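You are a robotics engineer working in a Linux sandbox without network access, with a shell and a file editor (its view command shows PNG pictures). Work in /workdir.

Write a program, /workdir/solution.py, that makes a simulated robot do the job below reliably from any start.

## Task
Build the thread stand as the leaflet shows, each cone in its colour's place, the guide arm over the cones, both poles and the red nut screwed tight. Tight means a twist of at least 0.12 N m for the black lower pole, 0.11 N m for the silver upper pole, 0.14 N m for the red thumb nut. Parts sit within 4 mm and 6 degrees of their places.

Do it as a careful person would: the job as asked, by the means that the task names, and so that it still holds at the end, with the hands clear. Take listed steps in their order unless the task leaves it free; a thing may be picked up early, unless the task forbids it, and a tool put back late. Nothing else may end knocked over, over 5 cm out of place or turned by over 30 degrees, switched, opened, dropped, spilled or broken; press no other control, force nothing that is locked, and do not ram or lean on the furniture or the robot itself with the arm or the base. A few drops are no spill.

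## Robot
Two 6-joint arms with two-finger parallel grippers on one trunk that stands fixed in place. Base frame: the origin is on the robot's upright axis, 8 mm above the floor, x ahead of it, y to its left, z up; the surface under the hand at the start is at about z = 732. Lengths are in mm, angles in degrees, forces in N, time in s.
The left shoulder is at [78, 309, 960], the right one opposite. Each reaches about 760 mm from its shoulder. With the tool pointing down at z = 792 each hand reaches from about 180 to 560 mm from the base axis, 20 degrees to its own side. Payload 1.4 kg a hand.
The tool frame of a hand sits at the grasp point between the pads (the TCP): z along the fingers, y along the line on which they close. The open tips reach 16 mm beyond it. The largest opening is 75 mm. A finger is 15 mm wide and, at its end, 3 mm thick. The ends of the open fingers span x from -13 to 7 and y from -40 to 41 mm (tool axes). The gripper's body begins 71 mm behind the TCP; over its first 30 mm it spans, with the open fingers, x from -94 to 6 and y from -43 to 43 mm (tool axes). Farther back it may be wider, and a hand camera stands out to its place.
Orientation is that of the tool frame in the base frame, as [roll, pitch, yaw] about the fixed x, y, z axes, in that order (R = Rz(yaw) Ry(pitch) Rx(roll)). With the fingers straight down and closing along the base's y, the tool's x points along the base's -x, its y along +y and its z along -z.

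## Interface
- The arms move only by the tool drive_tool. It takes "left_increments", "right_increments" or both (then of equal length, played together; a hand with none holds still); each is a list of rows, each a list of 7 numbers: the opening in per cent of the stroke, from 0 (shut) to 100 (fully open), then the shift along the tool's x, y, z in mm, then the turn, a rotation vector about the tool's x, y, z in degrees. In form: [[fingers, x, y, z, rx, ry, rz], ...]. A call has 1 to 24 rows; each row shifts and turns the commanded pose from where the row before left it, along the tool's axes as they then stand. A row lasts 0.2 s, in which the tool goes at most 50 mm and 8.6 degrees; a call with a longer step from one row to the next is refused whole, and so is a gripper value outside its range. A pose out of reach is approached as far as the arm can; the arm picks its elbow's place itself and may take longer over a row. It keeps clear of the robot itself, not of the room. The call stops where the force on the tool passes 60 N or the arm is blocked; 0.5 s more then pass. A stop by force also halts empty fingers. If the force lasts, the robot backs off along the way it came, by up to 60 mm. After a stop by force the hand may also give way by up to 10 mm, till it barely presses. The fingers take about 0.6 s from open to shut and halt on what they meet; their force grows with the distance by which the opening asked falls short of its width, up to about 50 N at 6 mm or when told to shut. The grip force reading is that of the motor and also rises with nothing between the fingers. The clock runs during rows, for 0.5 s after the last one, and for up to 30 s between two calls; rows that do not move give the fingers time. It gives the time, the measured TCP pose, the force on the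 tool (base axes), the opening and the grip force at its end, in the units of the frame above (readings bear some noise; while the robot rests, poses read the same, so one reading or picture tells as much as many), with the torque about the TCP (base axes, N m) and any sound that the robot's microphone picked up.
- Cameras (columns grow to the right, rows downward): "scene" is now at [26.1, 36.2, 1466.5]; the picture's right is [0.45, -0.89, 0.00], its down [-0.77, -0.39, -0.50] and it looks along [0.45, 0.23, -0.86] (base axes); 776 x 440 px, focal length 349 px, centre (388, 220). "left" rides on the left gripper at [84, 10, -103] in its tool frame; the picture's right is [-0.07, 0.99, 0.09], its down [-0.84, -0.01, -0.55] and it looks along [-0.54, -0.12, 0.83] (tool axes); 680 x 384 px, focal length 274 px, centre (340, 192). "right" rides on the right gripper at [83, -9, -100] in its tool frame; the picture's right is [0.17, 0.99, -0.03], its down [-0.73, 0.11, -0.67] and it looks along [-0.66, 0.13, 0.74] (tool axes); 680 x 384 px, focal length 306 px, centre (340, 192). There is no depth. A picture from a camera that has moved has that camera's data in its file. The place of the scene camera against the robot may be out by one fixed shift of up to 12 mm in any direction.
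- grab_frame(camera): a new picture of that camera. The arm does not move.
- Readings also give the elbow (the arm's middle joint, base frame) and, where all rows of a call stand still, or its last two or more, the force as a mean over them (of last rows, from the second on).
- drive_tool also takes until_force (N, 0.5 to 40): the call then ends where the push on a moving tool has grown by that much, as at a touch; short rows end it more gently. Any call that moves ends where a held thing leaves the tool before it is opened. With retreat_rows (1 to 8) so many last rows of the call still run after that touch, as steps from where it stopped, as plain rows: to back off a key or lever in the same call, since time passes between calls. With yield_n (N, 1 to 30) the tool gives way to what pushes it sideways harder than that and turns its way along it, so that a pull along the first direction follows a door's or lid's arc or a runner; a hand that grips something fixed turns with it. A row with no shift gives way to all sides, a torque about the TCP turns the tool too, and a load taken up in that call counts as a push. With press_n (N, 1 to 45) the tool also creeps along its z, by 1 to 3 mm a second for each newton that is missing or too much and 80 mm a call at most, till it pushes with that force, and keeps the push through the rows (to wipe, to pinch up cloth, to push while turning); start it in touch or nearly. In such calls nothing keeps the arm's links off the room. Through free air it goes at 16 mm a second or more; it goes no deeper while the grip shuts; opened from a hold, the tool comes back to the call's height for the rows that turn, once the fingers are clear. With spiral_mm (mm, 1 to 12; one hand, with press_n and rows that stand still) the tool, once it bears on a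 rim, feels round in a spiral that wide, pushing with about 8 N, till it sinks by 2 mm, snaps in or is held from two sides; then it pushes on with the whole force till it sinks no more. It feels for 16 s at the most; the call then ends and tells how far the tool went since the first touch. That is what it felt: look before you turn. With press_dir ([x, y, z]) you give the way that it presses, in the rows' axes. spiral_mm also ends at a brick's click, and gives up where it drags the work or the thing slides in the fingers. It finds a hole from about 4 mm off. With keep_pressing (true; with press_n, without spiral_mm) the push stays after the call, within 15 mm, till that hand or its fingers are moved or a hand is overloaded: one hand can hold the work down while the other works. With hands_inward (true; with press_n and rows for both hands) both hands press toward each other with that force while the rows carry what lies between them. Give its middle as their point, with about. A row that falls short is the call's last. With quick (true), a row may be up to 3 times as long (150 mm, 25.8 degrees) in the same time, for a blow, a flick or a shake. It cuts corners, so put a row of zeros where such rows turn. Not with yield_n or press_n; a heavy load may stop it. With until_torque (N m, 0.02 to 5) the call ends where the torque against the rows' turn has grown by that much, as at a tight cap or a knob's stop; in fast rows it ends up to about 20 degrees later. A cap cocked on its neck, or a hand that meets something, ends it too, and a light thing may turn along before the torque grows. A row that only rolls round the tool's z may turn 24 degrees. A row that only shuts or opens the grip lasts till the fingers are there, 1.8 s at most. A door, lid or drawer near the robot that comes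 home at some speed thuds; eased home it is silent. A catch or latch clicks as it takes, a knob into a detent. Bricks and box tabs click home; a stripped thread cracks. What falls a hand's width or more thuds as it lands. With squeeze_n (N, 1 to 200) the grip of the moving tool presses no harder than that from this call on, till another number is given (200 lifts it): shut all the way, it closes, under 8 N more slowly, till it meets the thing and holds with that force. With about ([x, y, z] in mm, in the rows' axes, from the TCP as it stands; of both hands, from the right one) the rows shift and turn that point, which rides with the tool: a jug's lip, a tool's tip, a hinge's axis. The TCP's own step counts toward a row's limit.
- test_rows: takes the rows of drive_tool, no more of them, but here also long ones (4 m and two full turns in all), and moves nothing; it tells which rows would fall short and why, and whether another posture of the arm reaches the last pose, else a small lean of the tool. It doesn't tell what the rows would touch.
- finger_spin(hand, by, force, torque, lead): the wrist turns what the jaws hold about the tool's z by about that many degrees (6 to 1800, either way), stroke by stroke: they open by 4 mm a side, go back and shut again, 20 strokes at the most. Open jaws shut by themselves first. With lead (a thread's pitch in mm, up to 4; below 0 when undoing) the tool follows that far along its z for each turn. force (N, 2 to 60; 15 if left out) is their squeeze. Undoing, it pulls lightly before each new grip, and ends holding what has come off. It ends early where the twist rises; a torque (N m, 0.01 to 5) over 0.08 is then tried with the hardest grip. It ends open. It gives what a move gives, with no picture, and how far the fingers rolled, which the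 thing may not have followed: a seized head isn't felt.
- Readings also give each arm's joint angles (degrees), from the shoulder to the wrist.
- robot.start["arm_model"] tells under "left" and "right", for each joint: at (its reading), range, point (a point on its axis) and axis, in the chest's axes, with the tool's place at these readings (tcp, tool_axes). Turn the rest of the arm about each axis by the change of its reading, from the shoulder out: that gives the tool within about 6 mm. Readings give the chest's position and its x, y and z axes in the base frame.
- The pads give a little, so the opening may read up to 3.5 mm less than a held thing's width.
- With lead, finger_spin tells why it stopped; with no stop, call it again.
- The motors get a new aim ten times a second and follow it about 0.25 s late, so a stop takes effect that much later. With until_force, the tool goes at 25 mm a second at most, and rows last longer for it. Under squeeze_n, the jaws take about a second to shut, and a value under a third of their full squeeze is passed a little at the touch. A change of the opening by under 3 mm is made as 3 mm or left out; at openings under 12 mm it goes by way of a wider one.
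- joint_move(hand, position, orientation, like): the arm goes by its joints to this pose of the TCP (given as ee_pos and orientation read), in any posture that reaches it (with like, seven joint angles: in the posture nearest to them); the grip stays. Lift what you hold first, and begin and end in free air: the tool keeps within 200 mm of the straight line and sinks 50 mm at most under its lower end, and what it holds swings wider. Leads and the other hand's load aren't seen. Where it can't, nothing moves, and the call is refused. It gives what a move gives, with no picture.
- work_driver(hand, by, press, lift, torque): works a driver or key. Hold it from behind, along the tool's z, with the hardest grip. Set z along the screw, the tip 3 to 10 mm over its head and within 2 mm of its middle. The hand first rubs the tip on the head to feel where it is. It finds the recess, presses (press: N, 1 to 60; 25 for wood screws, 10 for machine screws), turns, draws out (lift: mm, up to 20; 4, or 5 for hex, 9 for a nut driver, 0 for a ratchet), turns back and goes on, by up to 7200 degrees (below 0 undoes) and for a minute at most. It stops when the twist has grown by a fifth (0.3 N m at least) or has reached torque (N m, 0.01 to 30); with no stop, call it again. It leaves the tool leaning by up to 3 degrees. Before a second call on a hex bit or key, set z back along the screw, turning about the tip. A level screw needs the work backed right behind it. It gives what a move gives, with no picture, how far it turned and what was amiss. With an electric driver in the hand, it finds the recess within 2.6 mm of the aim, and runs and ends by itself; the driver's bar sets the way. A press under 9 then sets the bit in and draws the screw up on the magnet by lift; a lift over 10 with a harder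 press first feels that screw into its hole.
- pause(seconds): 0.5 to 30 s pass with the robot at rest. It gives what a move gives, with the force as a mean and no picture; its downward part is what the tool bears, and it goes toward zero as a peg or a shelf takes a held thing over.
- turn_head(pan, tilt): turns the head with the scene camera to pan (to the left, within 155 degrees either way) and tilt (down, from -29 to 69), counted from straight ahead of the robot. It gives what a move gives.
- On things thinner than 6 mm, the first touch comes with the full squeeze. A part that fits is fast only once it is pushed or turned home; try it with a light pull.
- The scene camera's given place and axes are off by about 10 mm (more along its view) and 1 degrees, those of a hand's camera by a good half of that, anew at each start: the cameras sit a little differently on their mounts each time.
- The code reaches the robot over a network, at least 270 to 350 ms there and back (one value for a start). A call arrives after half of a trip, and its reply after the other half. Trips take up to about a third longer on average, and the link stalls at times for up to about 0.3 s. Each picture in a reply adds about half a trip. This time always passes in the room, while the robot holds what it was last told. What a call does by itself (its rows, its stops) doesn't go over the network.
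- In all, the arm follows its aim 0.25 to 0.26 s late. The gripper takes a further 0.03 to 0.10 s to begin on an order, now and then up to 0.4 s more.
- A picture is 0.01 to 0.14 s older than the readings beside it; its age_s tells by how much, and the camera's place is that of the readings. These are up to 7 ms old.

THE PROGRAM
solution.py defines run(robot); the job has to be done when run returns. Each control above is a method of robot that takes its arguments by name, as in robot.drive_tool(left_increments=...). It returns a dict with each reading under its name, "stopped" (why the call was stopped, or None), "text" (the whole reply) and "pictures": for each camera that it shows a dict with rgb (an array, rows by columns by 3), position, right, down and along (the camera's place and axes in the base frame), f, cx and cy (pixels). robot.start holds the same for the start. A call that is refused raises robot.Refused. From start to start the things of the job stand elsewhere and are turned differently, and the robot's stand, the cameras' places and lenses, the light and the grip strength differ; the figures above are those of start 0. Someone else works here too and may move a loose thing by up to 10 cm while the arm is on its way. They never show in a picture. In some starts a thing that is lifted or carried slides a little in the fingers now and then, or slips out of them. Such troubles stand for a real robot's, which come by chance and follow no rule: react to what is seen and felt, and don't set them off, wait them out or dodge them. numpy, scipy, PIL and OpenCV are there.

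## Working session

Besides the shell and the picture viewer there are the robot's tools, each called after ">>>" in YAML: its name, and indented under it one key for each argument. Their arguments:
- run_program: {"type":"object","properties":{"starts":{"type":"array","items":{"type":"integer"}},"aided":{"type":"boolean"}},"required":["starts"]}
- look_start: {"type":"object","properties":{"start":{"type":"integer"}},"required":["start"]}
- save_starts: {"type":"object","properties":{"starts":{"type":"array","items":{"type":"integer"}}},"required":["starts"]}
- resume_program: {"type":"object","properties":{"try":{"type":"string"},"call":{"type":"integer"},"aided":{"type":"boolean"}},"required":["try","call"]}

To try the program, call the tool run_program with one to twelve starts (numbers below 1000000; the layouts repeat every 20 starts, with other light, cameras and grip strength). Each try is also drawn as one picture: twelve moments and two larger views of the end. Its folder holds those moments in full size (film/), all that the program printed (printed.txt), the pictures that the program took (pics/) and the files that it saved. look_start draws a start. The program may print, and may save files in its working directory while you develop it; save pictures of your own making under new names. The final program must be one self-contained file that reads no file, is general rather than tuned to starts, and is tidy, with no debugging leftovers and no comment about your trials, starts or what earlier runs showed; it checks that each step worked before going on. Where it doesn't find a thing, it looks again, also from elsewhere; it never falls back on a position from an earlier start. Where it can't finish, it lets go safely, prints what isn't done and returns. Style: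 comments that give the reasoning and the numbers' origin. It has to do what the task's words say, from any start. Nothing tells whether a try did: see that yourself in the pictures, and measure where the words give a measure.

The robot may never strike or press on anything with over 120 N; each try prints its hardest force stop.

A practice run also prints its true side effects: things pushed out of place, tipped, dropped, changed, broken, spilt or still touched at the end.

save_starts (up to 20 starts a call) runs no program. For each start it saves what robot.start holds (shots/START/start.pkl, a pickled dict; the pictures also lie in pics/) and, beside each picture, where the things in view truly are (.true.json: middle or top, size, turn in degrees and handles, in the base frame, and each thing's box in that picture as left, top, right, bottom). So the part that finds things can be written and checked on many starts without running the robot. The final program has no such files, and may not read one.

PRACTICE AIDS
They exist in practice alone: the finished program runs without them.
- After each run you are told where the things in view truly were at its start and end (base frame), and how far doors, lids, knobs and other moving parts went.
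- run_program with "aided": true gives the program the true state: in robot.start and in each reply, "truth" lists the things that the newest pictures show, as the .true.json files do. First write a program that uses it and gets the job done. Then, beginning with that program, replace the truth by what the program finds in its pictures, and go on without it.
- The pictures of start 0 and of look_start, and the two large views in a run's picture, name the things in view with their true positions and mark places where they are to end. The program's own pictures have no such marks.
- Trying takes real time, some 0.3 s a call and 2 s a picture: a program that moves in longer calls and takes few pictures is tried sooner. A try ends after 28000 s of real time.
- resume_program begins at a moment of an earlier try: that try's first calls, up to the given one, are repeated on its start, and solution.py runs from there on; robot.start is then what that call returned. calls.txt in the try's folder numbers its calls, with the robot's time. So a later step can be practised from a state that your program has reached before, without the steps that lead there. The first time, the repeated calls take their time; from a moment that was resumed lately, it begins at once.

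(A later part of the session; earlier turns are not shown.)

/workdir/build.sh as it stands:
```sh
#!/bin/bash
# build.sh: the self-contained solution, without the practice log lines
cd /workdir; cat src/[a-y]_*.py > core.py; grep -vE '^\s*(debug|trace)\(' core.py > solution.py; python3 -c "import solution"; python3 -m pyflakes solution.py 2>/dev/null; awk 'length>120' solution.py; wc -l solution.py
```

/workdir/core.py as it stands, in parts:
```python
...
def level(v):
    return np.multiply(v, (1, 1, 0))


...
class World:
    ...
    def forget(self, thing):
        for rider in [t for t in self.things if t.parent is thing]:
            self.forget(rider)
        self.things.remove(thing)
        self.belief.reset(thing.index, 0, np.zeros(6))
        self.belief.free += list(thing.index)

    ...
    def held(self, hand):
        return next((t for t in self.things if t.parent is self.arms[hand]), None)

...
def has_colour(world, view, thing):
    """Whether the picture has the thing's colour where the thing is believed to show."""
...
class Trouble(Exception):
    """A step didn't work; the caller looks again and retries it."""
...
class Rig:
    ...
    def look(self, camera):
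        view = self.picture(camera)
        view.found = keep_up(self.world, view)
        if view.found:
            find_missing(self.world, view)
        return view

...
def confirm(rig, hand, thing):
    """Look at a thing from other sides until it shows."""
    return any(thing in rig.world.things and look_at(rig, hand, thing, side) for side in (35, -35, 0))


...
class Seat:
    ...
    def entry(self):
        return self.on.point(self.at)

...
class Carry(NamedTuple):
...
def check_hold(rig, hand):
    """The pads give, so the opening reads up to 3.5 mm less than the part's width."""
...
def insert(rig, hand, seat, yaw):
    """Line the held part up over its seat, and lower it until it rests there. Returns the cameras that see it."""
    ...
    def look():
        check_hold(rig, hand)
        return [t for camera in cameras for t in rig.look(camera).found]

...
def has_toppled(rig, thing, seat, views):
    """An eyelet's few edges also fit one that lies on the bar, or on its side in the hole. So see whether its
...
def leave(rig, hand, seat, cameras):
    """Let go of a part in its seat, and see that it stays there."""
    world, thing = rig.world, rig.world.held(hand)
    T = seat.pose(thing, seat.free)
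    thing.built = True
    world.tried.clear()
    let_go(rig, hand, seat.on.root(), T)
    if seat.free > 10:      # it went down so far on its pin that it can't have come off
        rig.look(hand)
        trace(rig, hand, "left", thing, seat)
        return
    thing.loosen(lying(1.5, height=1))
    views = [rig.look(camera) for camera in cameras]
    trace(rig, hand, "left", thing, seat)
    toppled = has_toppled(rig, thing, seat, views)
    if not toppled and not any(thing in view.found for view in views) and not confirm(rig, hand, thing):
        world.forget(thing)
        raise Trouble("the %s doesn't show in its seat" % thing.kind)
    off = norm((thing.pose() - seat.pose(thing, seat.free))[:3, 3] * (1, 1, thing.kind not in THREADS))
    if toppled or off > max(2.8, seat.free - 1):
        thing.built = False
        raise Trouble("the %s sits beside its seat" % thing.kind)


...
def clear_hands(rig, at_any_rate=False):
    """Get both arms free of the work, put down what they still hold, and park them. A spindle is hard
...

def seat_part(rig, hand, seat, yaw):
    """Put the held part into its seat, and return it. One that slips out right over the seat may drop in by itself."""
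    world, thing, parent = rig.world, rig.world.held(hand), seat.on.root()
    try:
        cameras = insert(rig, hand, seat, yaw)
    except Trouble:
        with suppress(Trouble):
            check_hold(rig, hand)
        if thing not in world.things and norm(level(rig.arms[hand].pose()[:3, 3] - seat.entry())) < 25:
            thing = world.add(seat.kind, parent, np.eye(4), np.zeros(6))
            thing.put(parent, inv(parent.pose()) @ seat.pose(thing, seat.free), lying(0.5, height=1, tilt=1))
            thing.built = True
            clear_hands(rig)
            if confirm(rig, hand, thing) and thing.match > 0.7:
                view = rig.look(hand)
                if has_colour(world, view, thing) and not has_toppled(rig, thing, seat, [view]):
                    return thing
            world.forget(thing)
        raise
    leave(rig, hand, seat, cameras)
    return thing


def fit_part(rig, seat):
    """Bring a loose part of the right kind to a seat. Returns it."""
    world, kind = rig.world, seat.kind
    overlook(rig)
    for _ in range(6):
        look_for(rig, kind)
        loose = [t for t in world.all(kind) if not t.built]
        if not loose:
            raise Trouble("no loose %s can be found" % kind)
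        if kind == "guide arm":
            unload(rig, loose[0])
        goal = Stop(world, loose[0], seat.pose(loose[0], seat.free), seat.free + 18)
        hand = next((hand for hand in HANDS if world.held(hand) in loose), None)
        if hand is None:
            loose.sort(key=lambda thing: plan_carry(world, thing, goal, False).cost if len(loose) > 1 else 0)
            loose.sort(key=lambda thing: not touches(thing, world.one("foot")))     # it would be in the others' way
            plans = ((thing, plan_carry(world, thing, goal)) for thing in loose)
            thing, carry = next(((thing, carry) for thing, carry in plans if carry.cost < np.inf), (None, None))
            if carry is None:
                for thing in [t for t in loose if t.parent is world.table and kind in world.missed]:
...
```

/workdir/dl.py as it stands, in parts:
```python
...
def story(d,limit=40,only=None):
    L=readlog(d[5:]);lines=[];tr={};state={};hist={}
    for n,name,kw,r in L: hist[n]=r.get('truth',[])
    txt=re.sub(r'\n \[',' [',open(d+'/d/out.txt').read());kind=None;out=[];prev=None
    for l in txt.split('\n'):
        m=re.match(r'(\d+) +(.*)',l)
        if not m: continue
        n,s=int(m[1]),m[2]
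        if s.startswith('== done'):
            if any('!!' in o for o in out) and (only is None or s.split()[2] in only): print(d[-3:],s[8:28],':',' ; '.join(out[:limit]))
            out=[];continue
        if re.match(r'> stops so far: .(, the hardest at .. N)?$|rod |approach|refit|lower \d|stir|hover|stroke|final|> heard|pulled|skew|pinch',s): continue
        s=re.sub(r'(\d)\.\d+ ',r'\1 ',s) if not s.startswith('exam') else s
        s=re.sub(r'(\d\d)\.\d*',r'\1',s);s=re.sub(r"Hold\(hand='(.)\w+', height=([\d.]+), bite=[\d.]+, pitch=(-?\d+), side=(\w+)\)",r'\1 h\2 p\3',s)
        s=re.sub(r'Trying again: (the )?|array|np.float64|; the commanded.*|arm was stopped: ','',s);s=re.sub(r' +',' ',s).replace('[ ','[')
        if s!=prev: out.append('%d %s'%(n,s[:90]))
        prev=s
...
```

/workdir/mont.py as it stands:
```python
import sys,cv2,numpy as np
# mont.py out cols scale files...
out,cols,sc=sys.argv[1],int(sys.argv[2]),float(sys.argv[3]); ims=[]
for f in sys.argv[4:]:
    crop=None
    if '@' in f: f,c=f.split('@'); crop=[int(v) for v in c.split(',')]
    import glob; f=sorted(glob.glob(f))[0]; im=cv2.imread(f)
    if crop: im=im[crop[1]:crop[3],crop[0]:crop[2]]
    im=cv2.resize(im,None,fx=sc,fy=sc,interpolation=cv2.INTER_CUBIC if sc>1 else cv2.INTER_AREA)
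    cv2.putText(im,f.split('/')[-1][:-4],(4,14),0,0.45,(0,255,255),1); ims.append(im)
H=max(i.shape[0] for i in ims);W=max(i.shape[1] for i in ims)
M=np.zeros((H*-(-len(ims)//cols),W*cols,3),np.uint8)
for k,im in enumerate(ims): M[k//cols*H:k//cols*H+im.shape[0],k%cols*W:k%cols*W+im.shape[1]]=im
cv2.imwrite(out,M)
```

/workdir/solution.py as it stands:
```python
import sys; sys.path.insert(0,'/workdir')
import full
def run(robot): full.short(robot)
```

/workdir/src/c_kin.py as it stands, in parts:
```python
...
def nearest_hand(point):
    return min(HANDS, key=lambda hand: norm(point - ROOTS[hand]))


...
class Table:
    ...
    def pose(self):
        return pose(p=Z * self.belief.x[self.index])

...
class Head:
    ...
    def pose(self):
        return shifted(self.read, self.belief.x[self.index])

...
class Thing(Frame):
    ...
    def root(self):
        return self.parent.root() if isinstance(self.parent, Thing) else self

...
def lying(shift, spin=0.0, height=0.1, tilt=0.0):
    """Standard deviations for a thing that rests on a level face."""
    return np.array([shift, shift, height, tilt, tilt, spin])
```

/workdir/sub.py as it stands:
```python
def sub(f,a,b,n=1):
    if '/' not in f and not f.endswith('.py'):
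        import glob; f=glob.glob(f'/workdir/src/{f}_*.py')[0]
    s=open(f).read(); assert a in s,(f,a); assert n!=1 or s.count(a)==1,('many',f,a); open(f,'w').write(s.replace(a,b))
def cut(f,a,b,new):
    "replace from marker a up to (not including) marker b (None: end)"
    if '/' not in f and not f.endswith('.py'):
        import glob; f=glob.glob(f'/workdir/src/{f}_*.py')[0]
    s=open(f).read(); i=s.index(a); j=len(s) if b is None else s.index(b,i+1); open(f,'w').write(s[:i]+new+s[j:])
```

>>> run_program:
  starts: [514,515,487,471,478,462]
  aided: true

```text
start 514: the program ran to its end; ended at 1822 s after 1001 calls; force stops 0; side effects: none; picture: runs/037_start514/film.png
truly, at the start (base frame, mm): steel spindle middle [463.0, -120.0, 802.0], turned 57.0 degrees; black cone dish middle [400.0, 579.0, 749.0], turned -41.0 degrees; white cone centre middle [359.0, 279.0, 755.0], turned -6.0 degrees; teal thread cone middle [523.0, 342.0, 794.0], turned 151.0 degrees; steel spindle middle [462.0, -169.0, 802.0], turned -26.0 degrees; black cone dish middle [543.0, 527.0, 749.0], turned -122.0 degrees; white cone centre middle [419.0, 303.0, 755.0], turned 40.0 degrees; cream thread cone middle [655.0, 365.0, 794.0], turned -108.0 degrees; steel spindle middle [460.0, -218.0, 802.0], turned 67.0 degrees; black cone dish middle [644.0, 472.0, 749.0], turned 171.0 degrees; white cone centre middle [667.0, 655.0, 755.0], turned 145.0 degrees; orange thread cone middle [371.0, 421.0, 794.0], turned -132.0 degrees; green guide arm middle [387.0, 95.0, 750.0], turned -78.0 degrees; pink thread eyelet middle [388.0, -48.0, 747.0], turned 61.0 degrees; pink thread eyelet middle [584.0, -29.0, 747.0], turned -73.0 degrees; pink thread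 eyelet middle [608.0, -309.0, 747.0], turned 32.0 degrees
truly, at the end (base frame, mm): steel spindle middle [463.0, -120.0, 802.0], turned 57.0 degrees; black cone dish middle [400.0, 579.0, 749.0], turned -41.0 degrees; white cone centre middle [359.0, 279.0, 755.0], turned -6.0 degrees; teal thread cone middle [523.0, 342.0, 794.0], turned 151.0 degrees; steel spindle middle [462.0, -169.0, 802.0], turned -26.0 degrees; black cone dish middle [543.0, 527.0, 749.0], turned -122.0 degrees; white cone centre middle [419.0, 303.0, 755.0], turned 40.0 degrees; cream thread cone middle [655.0, 365.0, 794.0], turned -108.0 degrees; steel spindle middle [460.0, -218.0, 802.0], turned 67.0 degrees; black cone dish middle [644.0, 472.0, 749.0], turned 171.0 degrees; white cone centre middle [667.0, 655.0, 755.0], turned 145.0 degrees; orange thread cone middle [371.0, 421.0, 794.0], turned -132.0 degrees; green guide arm middle [618.0, 181.0, 1005.0], turned -71.0 degrees; pink thread eyelet middle [554.0, 250.0, 1002.0], turned 81.0 degrees; pink thread eyelet middle [582.0, 169.0, 1002.0], turned -56.0 degrees; pink thread eyelet middle [610.0, 87.0, 1002.0], turned 75.0 degrees
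built

start 515: the program ran to its end; ended at 1935 s after 1013 calls; force stops 0; side effects: none; picture: runs/037_start515/film.png
truly, at the start (base frame, mm): steel spindle middle [500.0, -165.0, 810.0], turned -109.0 degrees; black cone dish middle [540.0, 399.0, 757.0], turned -123.0 degrees; white cone centre middle [415.0, 352.0, 763.0], turned 101.0 degrees; teal thread cone middle [401.0, 579.0, 802.0], turned 87.0 degrees; steel spindle middle [478.0, -209.0, 810.0], turned -40.0 degrees; black cone dish middle [504.0, 548.0, 757.0], turned -85.0 degrees; white cone centre middle [639.0, 342.0, 763.0], turned -108.0 degrees; orange thread cone middle [627.0, 649.0, 802.0], turned -81.0 degrees; steel spindle middle [456.0, -252.0, 810.0], turned -169.0 degrees; black cone dish middle [623.0, 522.0, 757.0], turned -100.0 degrees; white cone centre middle [675.0, -25.0, 763.0], turned -13.0 degrees; cream thread cone middle [395.0, 449.0, 802.0], turned 155.0 degrees; green guide arm middle [387.0, 153.0, 758.0], turned -95.0 degrees; pink thread eyelet middle [383.0, -31.0, 755.0], turned 106.0 degrees; pink thread eyelet middle [666.0, -161.0, 755.0], turned 121.0 degrees; pink thread eyelet middle [538.0, -133.0, 755.0], turned 84.0 degrees
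truly, at the end (base frame, mm): steel spindle middle [500.0, -165.0, 810.0], turned -109.0 degrees; black cone dish middle [540.0, 399.0, 757.0], turned -123.0 degrees; white cone centre middle [415.0, 352.0, 763.0], turned 101.0 degrees; teal thread cone middle [401.0, 579.0, 802.0], turned 87.0 degrees; steel spindle middle [478.0, -209.0, 810.0], turned -40.0 degrees; black cone dish middle [504.0, 548.0, 757.0], turned -85.0 degrees; white cone centre middle [639.0, 342.0, 763.0], turned -108.0 degrees; orange thread cone middle [627.0, 649.0, 802.0], turned -81.0 degrees; steel spindle middle [456.0, -252.0, 810.0], turned -169.0 degrees; black cone dish middle [623.0, 522.0, 757.0], turned -100.0 degrees; white cone centre middle [675.0, -25.0, 763.0], turned -13.0 degrees; cream thread cone middle [395.0, 449.0, 802.0], turned 155.0 degrees; green guide arm middle [594.0, 106.0, 1012.0], turned -112.0 degrees; pink thread eyelet middle [592.0, 199.0, 1010.0], turned 166.0 degrees; pink thread eyelet middle [526.0, 41.0, 1010.0], turned -140.0 degrees; pink thread eyelet middle [559.0, 119.0, 1010.0], turned 150.0 degrees
built

start 487: the program ran to its end; ended at 1974 s after 1101 calls; force stops 0; side effects: none; picture: runs/037_start487/film.png
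truly, at the start (base frame, mm): steel spindle middle [485.0, -90.0, 792.0], turned 148.0 degrees; black cone dish middle [635.0, 295.0, 739.0], turned 111.0 degrees; white cone centre middle [350.0, 261.0, 745.0], turned -74.0 degrees; teal thread cone middle [551.0, 661.0, 784.0], turned -88.0 degrees; steel spindle middle [489.0, -138.0, 792.0], turned 98.0 degrees; black cone dish middle [489.0, 587.0, 739.0], turned -104.0 degrees; white cone centre middle [570.0, 411.0, 745.0], turned -36.0 degrees; cream thread cone middle [395.0, 503.0, 784.0], turned 148.0 degrees; steel spindle middle [493.0, -187.0, 792.0], turned 179.0 degrees; black cone dish middle [610.0, 497.0, 739.0], turned 148.0 degrees; white cone centre middle [458.0, 328.0, 745.0], turned -137.0 degrees; orange thread cone middle [489.0, 420.0, 784.0], turned -95.0 degrees; green guide arm middle [397.0, 75.0, 740.0], turned -103.0 degrees; pink thread eyelet middle [426.0, 10.0, 737.0], turned -80.0 degrees; pink thread eyelet middle [338.0, -146.0, 737.0], turned 4.0 degrees; pink thread eyelet middle [636.0, -103.0, 737.0], turned 71.0 degrees
truly, at the end (base frame, mm): steel spindle middle [485.0, -90.0, 792.0], turned 148.0 degrees; black cone dish middle [635.0, 295.0, 739.0], turned 111.0 degrees; white cone centre middle [350.0, 261.0, 745.0], turned -74.0 degrees; teal thread cone middle [551.0, 661.0, 784.0], turned -88.0 degrees; steel spindle middle [489.0, -138.0, 792.0], turned 98.0 degrees; black cone dish middle [489.0, 587.0, 739.0], turned -104.0 degrees; white cone centre middle [570.0, 411.0, 745.0], turned -36.0 degrees; cream thread cone middle [395.0, 503.0, 784.0], turned 148.0 degrees; steel spindle middle [493.0, -187.0, 792.0], turned 179.0 degrees; black cone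 dish middle [610.0, 497.0, 739.0], turned 148.0 degrees; white cone centre middle [458.0, 328.0, 745.0], turned -137.0 degrees; orange thread cone middle [489.0, 420.0, 784.0], turned -95.0 degrees; green guide arm middle [564.0, 180.0, 995.0], turned -55.0 degrees; pink thread eyelet middle [532.0, 158.0, 992.0], turned -168.0 degrees; pink thread eyelet middle [582.0, 87.0, 992.0], turned 7.0 degrees; pink thread eyelet middle [484.0, 229.0, 992.0], turned 179.0 degrees
built

start 471: the program ran to its end; ended at 1889 s after 999 calls; force stops 0; side effects: none; picture: runs/037_start471/film.png
truly, at the start (base frame, mm): steel spindle middle [326.0, -199.0, 804.0], turned 152.0 degrees; black cone dish middle [226.0, 566.0, 753.0], turned 26.0 degrees; white cone centre middle [279.0, 111.0, 759.0], turned 117.0 degrees; teal thread cone middle [274.0, 391.0, 796.0], turned 11.0 degrees; steel spindle middle [330.0, -246.0, 804.0], turned -99.0 degrees; black cone dish middle [335.0, 510.0, 753.0], turned -88.0 degrees; white cone centre middle [260.0, 232.0, 759.0], turned 179.0 degrees; cream thread cone middle [289.0, 315.0, 796.0], turned -4.0 degrees; steel spindle middle [335.0, -293.0, 804.0], turned -82.0 degrees; black cone dish middle [521.0, 360.0, 753.0], turned -81.0 degrees; white cone centre middle [534.0, 530.0, 759.0], turned -80.0 degrees; orange thread cone middle [359.0, 347.0, 796.0], turned 69.0 degrees; green guide arm middle [290.0, -33.0, 754.0], turned -80.0 degrees; pink thread eyelet middle [439.0, -240.0, 751.0], turned -117.0 degrees; pink thread eyelet middle [236.0, 9.0, 756.0], turned -161.0 degrees; pink thread eyelet middle [567.0, -61.0, 751.0], turned 44.0 degrees
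truly, at the end (base frame, mm): steel spindle middle [326.0, -199.0, 804.0], turned 152.0 degrees; black cone dish middle [226.0, 566.0, 753.0], turned 26.0 degrees; white cone centre middle [279.0, 111.0, 759.0], turned 117.0 degrees; teal thread cone middle [274.0, 391.0, 796.0], turned 11.0 degrees; steel spindle middle [330.0, -246.0, 804.0], turned -99.0 degrees; black cone dish middle [335.0, 510.0, 753.0], turned -88.0 degrees; white cone centre middle [260.0, 232.0, 759.0], turned 179.0 degrees; cream thread cone middle [289.0, 315.0, 796.0], turned -4.0 degrees; steel spindle middle [335.0, -293.0, 804.0], turned -82.0 degrees; black cone dish middle [521.0, 360.0, 753.0], turned -81.0 degrees; white cone centre middle [534.0, 530.0, 759.0], turned -80.0 degrees; orange thread cone middle [359.0, 347.0, 796.0], turned 69.0 degrees; green guide arm middle [501.0, 99.0, 999.0], turned -96.0 degrees; pink thread eyelet middle [465.0, 102.0, 996.0], turned -121.0 degrees; pink thread eyelet middle [473.0, 185.0, 996.0], turned 156.0 degrees; pink thread eyelet middle [457.0, 21.0, 996.0], turned -163.0 degrees
built

start 478: the program ran to its end; ended at 2177 s after 1173 calls; force stops 0; side effects: none; picture: runs/037_start478/film.png
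truly, at the start (base frame, mm): steel spindle middle [345.0, -260.0, 807.0], turned 9.0 degrees; black cone dish middle [277.0, 486.0, 756.0], turned -124.0 degrees; white cone centre middle [258.0, 139.0, 762.0], turned -104.0 degrees; teal thread cone middle [393.0, 463.0, 799.0], turned -7.0 degrees; steel spindle middle [328.0, -304.0, 807.0], turned -158.0 degrees; black cone dish middle [284.0, 293.0, 756.0], turned -130.0 degrees; white cone centre middle [475.0, 222.0, 762.0], turned -66.0 degrees; orange thread cone middle [503.0, 344.0, 799.0], turned -158.0 degrees; steel spindle middle [312.0, -348.0, 807.0], turned -89.0 degrees; black cone dish middle [558.0, 414.0, 756.0], turned 173.0 degrees; white cone centre middle [379.0, 354.0, 762.0], turned 43.0 degrees; cream thread cone middle [192.0, 330.0, 799.0], turned 136.0 degrees; green guide arm middle [239.0, -66.0, 757.0], turned 139.0 degrees; pink thread eyelet middle [279.0, 65.0, 754.0], turned -135.0 degrees; pink thread eyelet middle [524.0, -321.0, 754.0], turned -90.0 degrees; pink thread eyelet middle [535.0, -149.0, 754.0], turned 26.0 degrees
truly, at the end (base frame, mm): steel spindle middle [345.0, -260.0, 807.0], turned 9.0 degrees; black cone dish middle [277.0, 486.0, 756.0], turned -124.0 degrees; white cone centre middle [258.0, 139.0, 762.0], turned -104.0 degrees; teal thread cone middle [393.0, 463.0, 799.0], turned -7.0 degrees; steel spindle middle [328.0, -304.0, 807.0], turned -158.0 degrees; black cone dish middle [284.0, 293.0, 756.0], turned -130.0 degrees; white cone centre middle [475.0, 222.0, 762.0], turned -66.0 degrees; orange thread cone middle [503.0, 344.0, 799.0], turned -158.0 degrees; steel spindle middle [312.0, -348.0, 807.0], turned -89.0 degrees; black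 cone dish middle [558.0, 414.0, 756.0], turned 173.0 degrees; white cone centre middle [379.0, 354.0, 762.0], turned 43.0 degrees; cream thread cone middle [192.0, 330.0, 799.0], turned 136.0 degrees; green guide arm middle [457.0, -4.0, 1001.0], turned -79.0 degrees; pink thread eyelet middle [422.0, -11.0, 999.0], turned -105.0 degrees; pink thread eyelet middle [406.0, 68.0, 1001.0], turned -169.0 degrees; pink thread eyelet middle [438.0, -92.0, 999.0], turned 27.0 degrees
failed 16 Trouble('no loose eyelet can be found')

start 462: the program ran to its end; ended at 1730 s after 921 calls; force stops 0; side effects: none; picture: runs/037_start462/film.png
truly, at the start (base frame, mm): steel spindle middle [458.0, -99.0, 795.0], turned 79.0 degrees; black cone dish middle [296.0, 652.0, 744.0], turned -101.0 degrees; white cone centre middle [328.0, 338.0, 750.0], turned 179.0 degrees; teal thread cone middle [536.0, 478.0, 788.0], turned -7.0 degrees; steel spindle middle [487.0, -137.0, 795.0], turned -138.0 degrees; black cone dish middle [372.0, 577.0, 744.0], turned -140.0 degrees; white cone centre middle [287.0, 458.0, 750.0], turned -166.0 degrees; cream thread cone middle [444.0, 474.0, 788.0], turned -55.0 degrees; steel spindle middle [515.0, -175.0, 795.0], turned 152.0 degrees; black cone dish middle [570.0, 625.0, 744.0], turned -147.0 degrees; white cone centre middle [437.0, 362.0, 750.0], turned 143.0 degrees; orange thread cone middle [358.0, 433.0, 788.0], turned 54.0 degrees; green guide arm middle [330.0, 166.0, 745.0], turned 66.0 degrees; pink thread eyelet middle [483.0, 9.0, 743.0], turned 62.0 degrees; pink thread eyelet middle [297.0, -67.0, 743.0], turned -42.0 degrees; pink thread eyelet middle [321.0, 245.0, 743.0], turned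 -85.0 degrees
truly, at the end (base frame, mm): steel spindle middle [458.0, -99.0, 795.0], turned 79.0 degrees; black cone dish middle [296.0, 652.0, 744.0], turned -101.0 degrees; white cone centre middle [328.0, 338.0, 750.0], turned 179.0 degrees; teal thread cone middle [536.0, 478.0, 788.0], turned -7.0 degrees; steel spindle middle [487.0, -137.0, 795.0], turned -138.0 degrees; black cone dish middle [372.0, 577.0, 744.0], turned -140.0 degrees; white cone centre middle [287.0, 458.0, 750.0], turned -166.0 degrees; cream thread cone middle [444.0, 474.0, 788.0], turned -55.0 degrees; steel spindle middle [515.0, -175.0, 795.0], turned 152.0 degrees; black cone dish middle [570.0, 625.0, 744.0], turned -147.0 degrees; white cone centre middle [437.0, 362.0, 750.0], turned 143.0 degrees; orange thread cone middle [358.0, 433.0, 788.0], turned 54.0 degrees; green guide arm middle [503.0, 182.0, 992.0], turned -92.0 degrees; pink thread eyelet middle [469.0, 266.0, 989.0], turned 41.0 degrees; pink thread eyelet middle [464.0, 100.0, 989.0], turned 1.0 degrees; pink thread eyelet middle [467.0, 183.0, 989.0], turned -59.0 degrees
built
```

```bash
cd /workdir; for s in 514 515 487 471 478 462; do echo -n "$s: "; grep "!!\|forgot \[(\|== done 1[345]" runs/037_start$s/d/out.txt | sed 's/np.float64//g;s/F \[.*//;s/fit_part.*//;s/Trying again: \(the \)\?//;s/!! //;s/eyelet //;s/MARGINS/M/;s/BESIDE.*/B/;s/arm was stopped.*/lost/;s/sits beside its seat/amiss/' | cut -c1-40 | tr -s ' ' | tr '\n' ';'; echo; done; grep -c "^[0-9]* *rest" runs/037_*/d/out.txt | tr '\n' ' '
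```

```text
514: 33 forgot [('eyelet', [395.0, -42.0])] f;138 M -0.04 0.00 3;311 M -0.26 0.00 3;521 M -0.22 -0.16 3;581 nut isn't between the fingers;871 B;882 M 0.03 0.19 3;882 == done 13 ;914 B;926 M 0.15 0.21 3;926 == done 14 ;960 B;972 M 0.20 0.18 3;972 == done 15 ;
515: 141 M -0.13 0.00 3;282 M -0.11 0.00 3;465 M 0.01 -0.14 3;688 forgot [('eyelet', [412.0, 63.0])] f;688 is no longer where it was;728 B;740 M -0.29 -0.41 3;746 amiss;816 M 0.13 0.18 3;816 == done 13 ;860 B;871 M 0.22 0.19 3;871 == done 14 ;900 B;911 M -0.09 -0.33 3;917 amiss;988 M -0.11 0.14 3;994 == done 15 ;
487: 112 M -0.18 -0.18 3;251 M -0.06 0.00 3;431 M -0.09 -0.09 3;722 B;733 M -0.39 -0.21 3;739 amiss;832 M 0.15 0.22 3;832 == done 13 ;889 B;901 M -0.09 0.23 3;907 == done 14 ;973 B;985 M -0.15 -0.06 3;991 amiss;1081 M 0.13 0.29 3;1081 == done 15 ;
471: 48 forgot [('eyelet', [235.0, 6.0])] fou;68 forgot [('guide arm', [296.0, 739.0]);124 M -0.10 0.00 3;275 M -0.27 0.00 3;504 M -0.14 -0.10 3;754 B;765 M -0.20 -0.27 3;771 amiss;850 M 0.14 0.28 3;850 == done 13 ;914 B;925 M 0.15 0.17 3;931 == done 14 ;966 B;978 M 0.16 0.21 3;978 == done 15 ;
478: 107 M -0.14 -0.12 3;304 M -0.08 -0.55 3;472 M -0.04 -0.05 3;672 B;683 M -0.23 -0.23 3;689 amiss;756 M 0.08 0.27 3;756 == done 13 ;785 B;796 M -0.34 -0.37 3;802 amiss;817 right lost;861 M 0.08 0.27 3;861 == done 14 ;935 B;946 M -0.21 -0.28 3;952 amiss;965 slipped out of the fingers;1001 no loose can be found;1035 no loose can be found;1069 no loose can be found;1103 no loose can be found;1137 no loose can be found;
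462: 115 M -0.12 -0.12 3;269 M -0.02 -0.13 3;495 M -0.21 -0.13 3;722 B;733 M 0.09 0.30 3;733 == done 13 ;763 B;775 M 0.12 0.31 3;775 == done 14 ;813 B;825 M -0.21 -0.16 3;831 amiss;901 M 0.17 0.29 3;901 == done 15 ;
runs/037_start462/d/out.txt:8 runs/037_start471/d/out.txt:10 runs/037_start478/d/out.txt:10 runs/037_start487/d/out.txt:12 runs/037_start514/d/out.txt:8 runs/037_start515/d/out.txt:11 
```

```bash
cd /workdir && f(){ awk -v a=$2 -v b=$3 '$1>=a && $1<=b' runs/037_start$1/d/out.txt | sed -E 's/([0-9]\.[0-9][0-9])[0-9]+/\1/g;s/Hold\(hand=//;s/side=None//;s/np.float64//g' | tr -s ' ' | cut -c1-${4:-100}; }; f 514 521 600 | head -20; f 478 946 966; D=runs/037_start478/d; ls $D | grep "^09[56]" | tr '\n' ' '; ls runs/037_start514/d | grep "^05[78]" | tr '\n' ' '
cat > p.py <<'E'
from sub import *
cut('j','def seat_part(','def fit_part(','''def find_in_seat(rig, seat):
    """A part that slips out right over its seat may drop in by itself. Returns it, if it has.
    An eyelet that lies toppled there is noted as a loose one."""
    world, parent, hand = rig.world, seat.on.root(), nearest_hand(seat.entry())
    thing = world.add(seat.kind, parent, np.eye(4), np.zeros(6))
    thing.put(parent, inv(parent.pose()) @ seat.pose(thing, seat.free), lying(0.5, height=1, tilt=1))
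    thing.built = True
    with suppress(Trouble):
        clear_hands(rig)
        shows = confirm(rig, hand, thing) and thing.match > 0.7
        view = rig.look(hand)
        if thing.shown > 0.3 and has_colour(world, view, thing):
            if has_toppled(rig, thing, seat, [view]):
                thing.built = False
                return None
            if shows:
                return thing
    world.forget(thing)
    return None


def seat_part(rig, hand, seat, yaw):
    """Put the held part into its seat, and return it."""
    thing = rig.world.held(hand)
    try:
        cameras = insert(rig, hand, seat, yaw)
    except Trouble:
        with suppress(Trouble):
            check_hold(rig, hand)
        if thing not in rig.world.things and norm(level(rig.arms[hand].pose()[:3, 3] - seat.entry())) < 25:
            thing = find_in_seat(rig, seat)
            if thing:
                return thing
        raise
    leave(rig, hand, seat, cameras)
    return thing


''')
sub('j','''        if not loose:
            raise Trouble("no loose''','''        if not loose:
            thing = find_in_seat(rig, seat)
            if thing:
                return thing
            raise Trouble("no loose''')
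E
python3 p.py
```

```text
521 !! MARGINS -0.22 -0.16 3
521 == done 9 fit_part nut t=942 real 916 cpu 48
522 strokes ('left', height=8, bite=0, pitch=72, ), (39.40), (-60.59))
526 approach 3.1
538 stroke 0 0.18 6.4 0.74 None
545 stroke 1 0.22 6.0 0.73 None
553 stroke 2 0.26 5.3 0.57 None
560 stroke 3 0.22 4.9 0.79 None
567 stroke 4 0.23 4.4 0.66 None
574 stroke 5 0.22 4.0 0.70 None
581 > stopped in row 1 (left hand): the held thing left the tool; the commanded pose is now the meas
581 !! Trying again: the nut isn't between the fingers
585 stand moved ((19.89), (14.76)) 0.49>0.94
586 strokes ('left', height=13, bite=3.5, pitch=72, ), (40.53), (-59.46))
590 approach 6.1
596 stroke 0 0.16 3.8 0.72 None
946 !! MARGINS -0.21 -0.28 3
946 toppled? 90 [0.03 0. ]
952 toppled? 90 [0.01 0. 0. ]
952 !! Trying again: the eyelet sits beside its seat
955 eyelet [421.28 81.24 991.35] 26 'left', height=9.5, bite=0, pitch=78, ) True
961 approach -0.4
965 !! Trying again: the eyelet slipped out of the fingers
0950_left.png 0952_left.png 0954_scene.png 0955_scene.png 0958_left.png 0960_left.png 0962_left.png 0969_scene.png 0570_left.png 0577_left.png 0585_scene.png 0586_scene.png 0589_left.png 
```

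```bash
cd /workdir && D=runs/037_start478/d; python3 mont.py m.png 3 0.9 $(for n in 0958 0960 0962; do echo $D/o$n.jpg@400,100,960,500; done)
```

```text
(no output)
```

View /workdir/m.png

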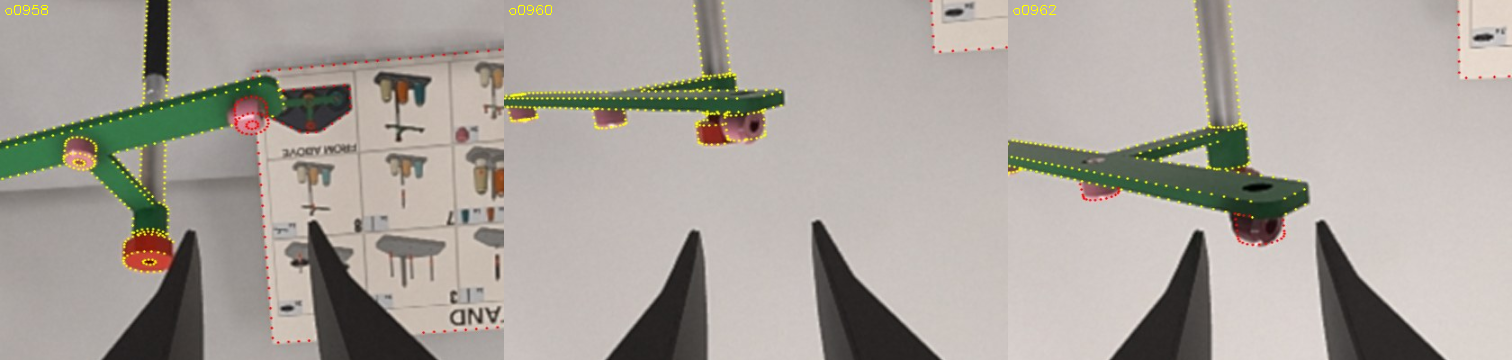

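```bash
cd /workdir && ./build.sh && grep -n "debug\|trace" solution.py; mkdir -p old38 && cp solution.py old38/ && rm -rf runs/034_* runs/030_*
```

```text
2965 solution.py
```

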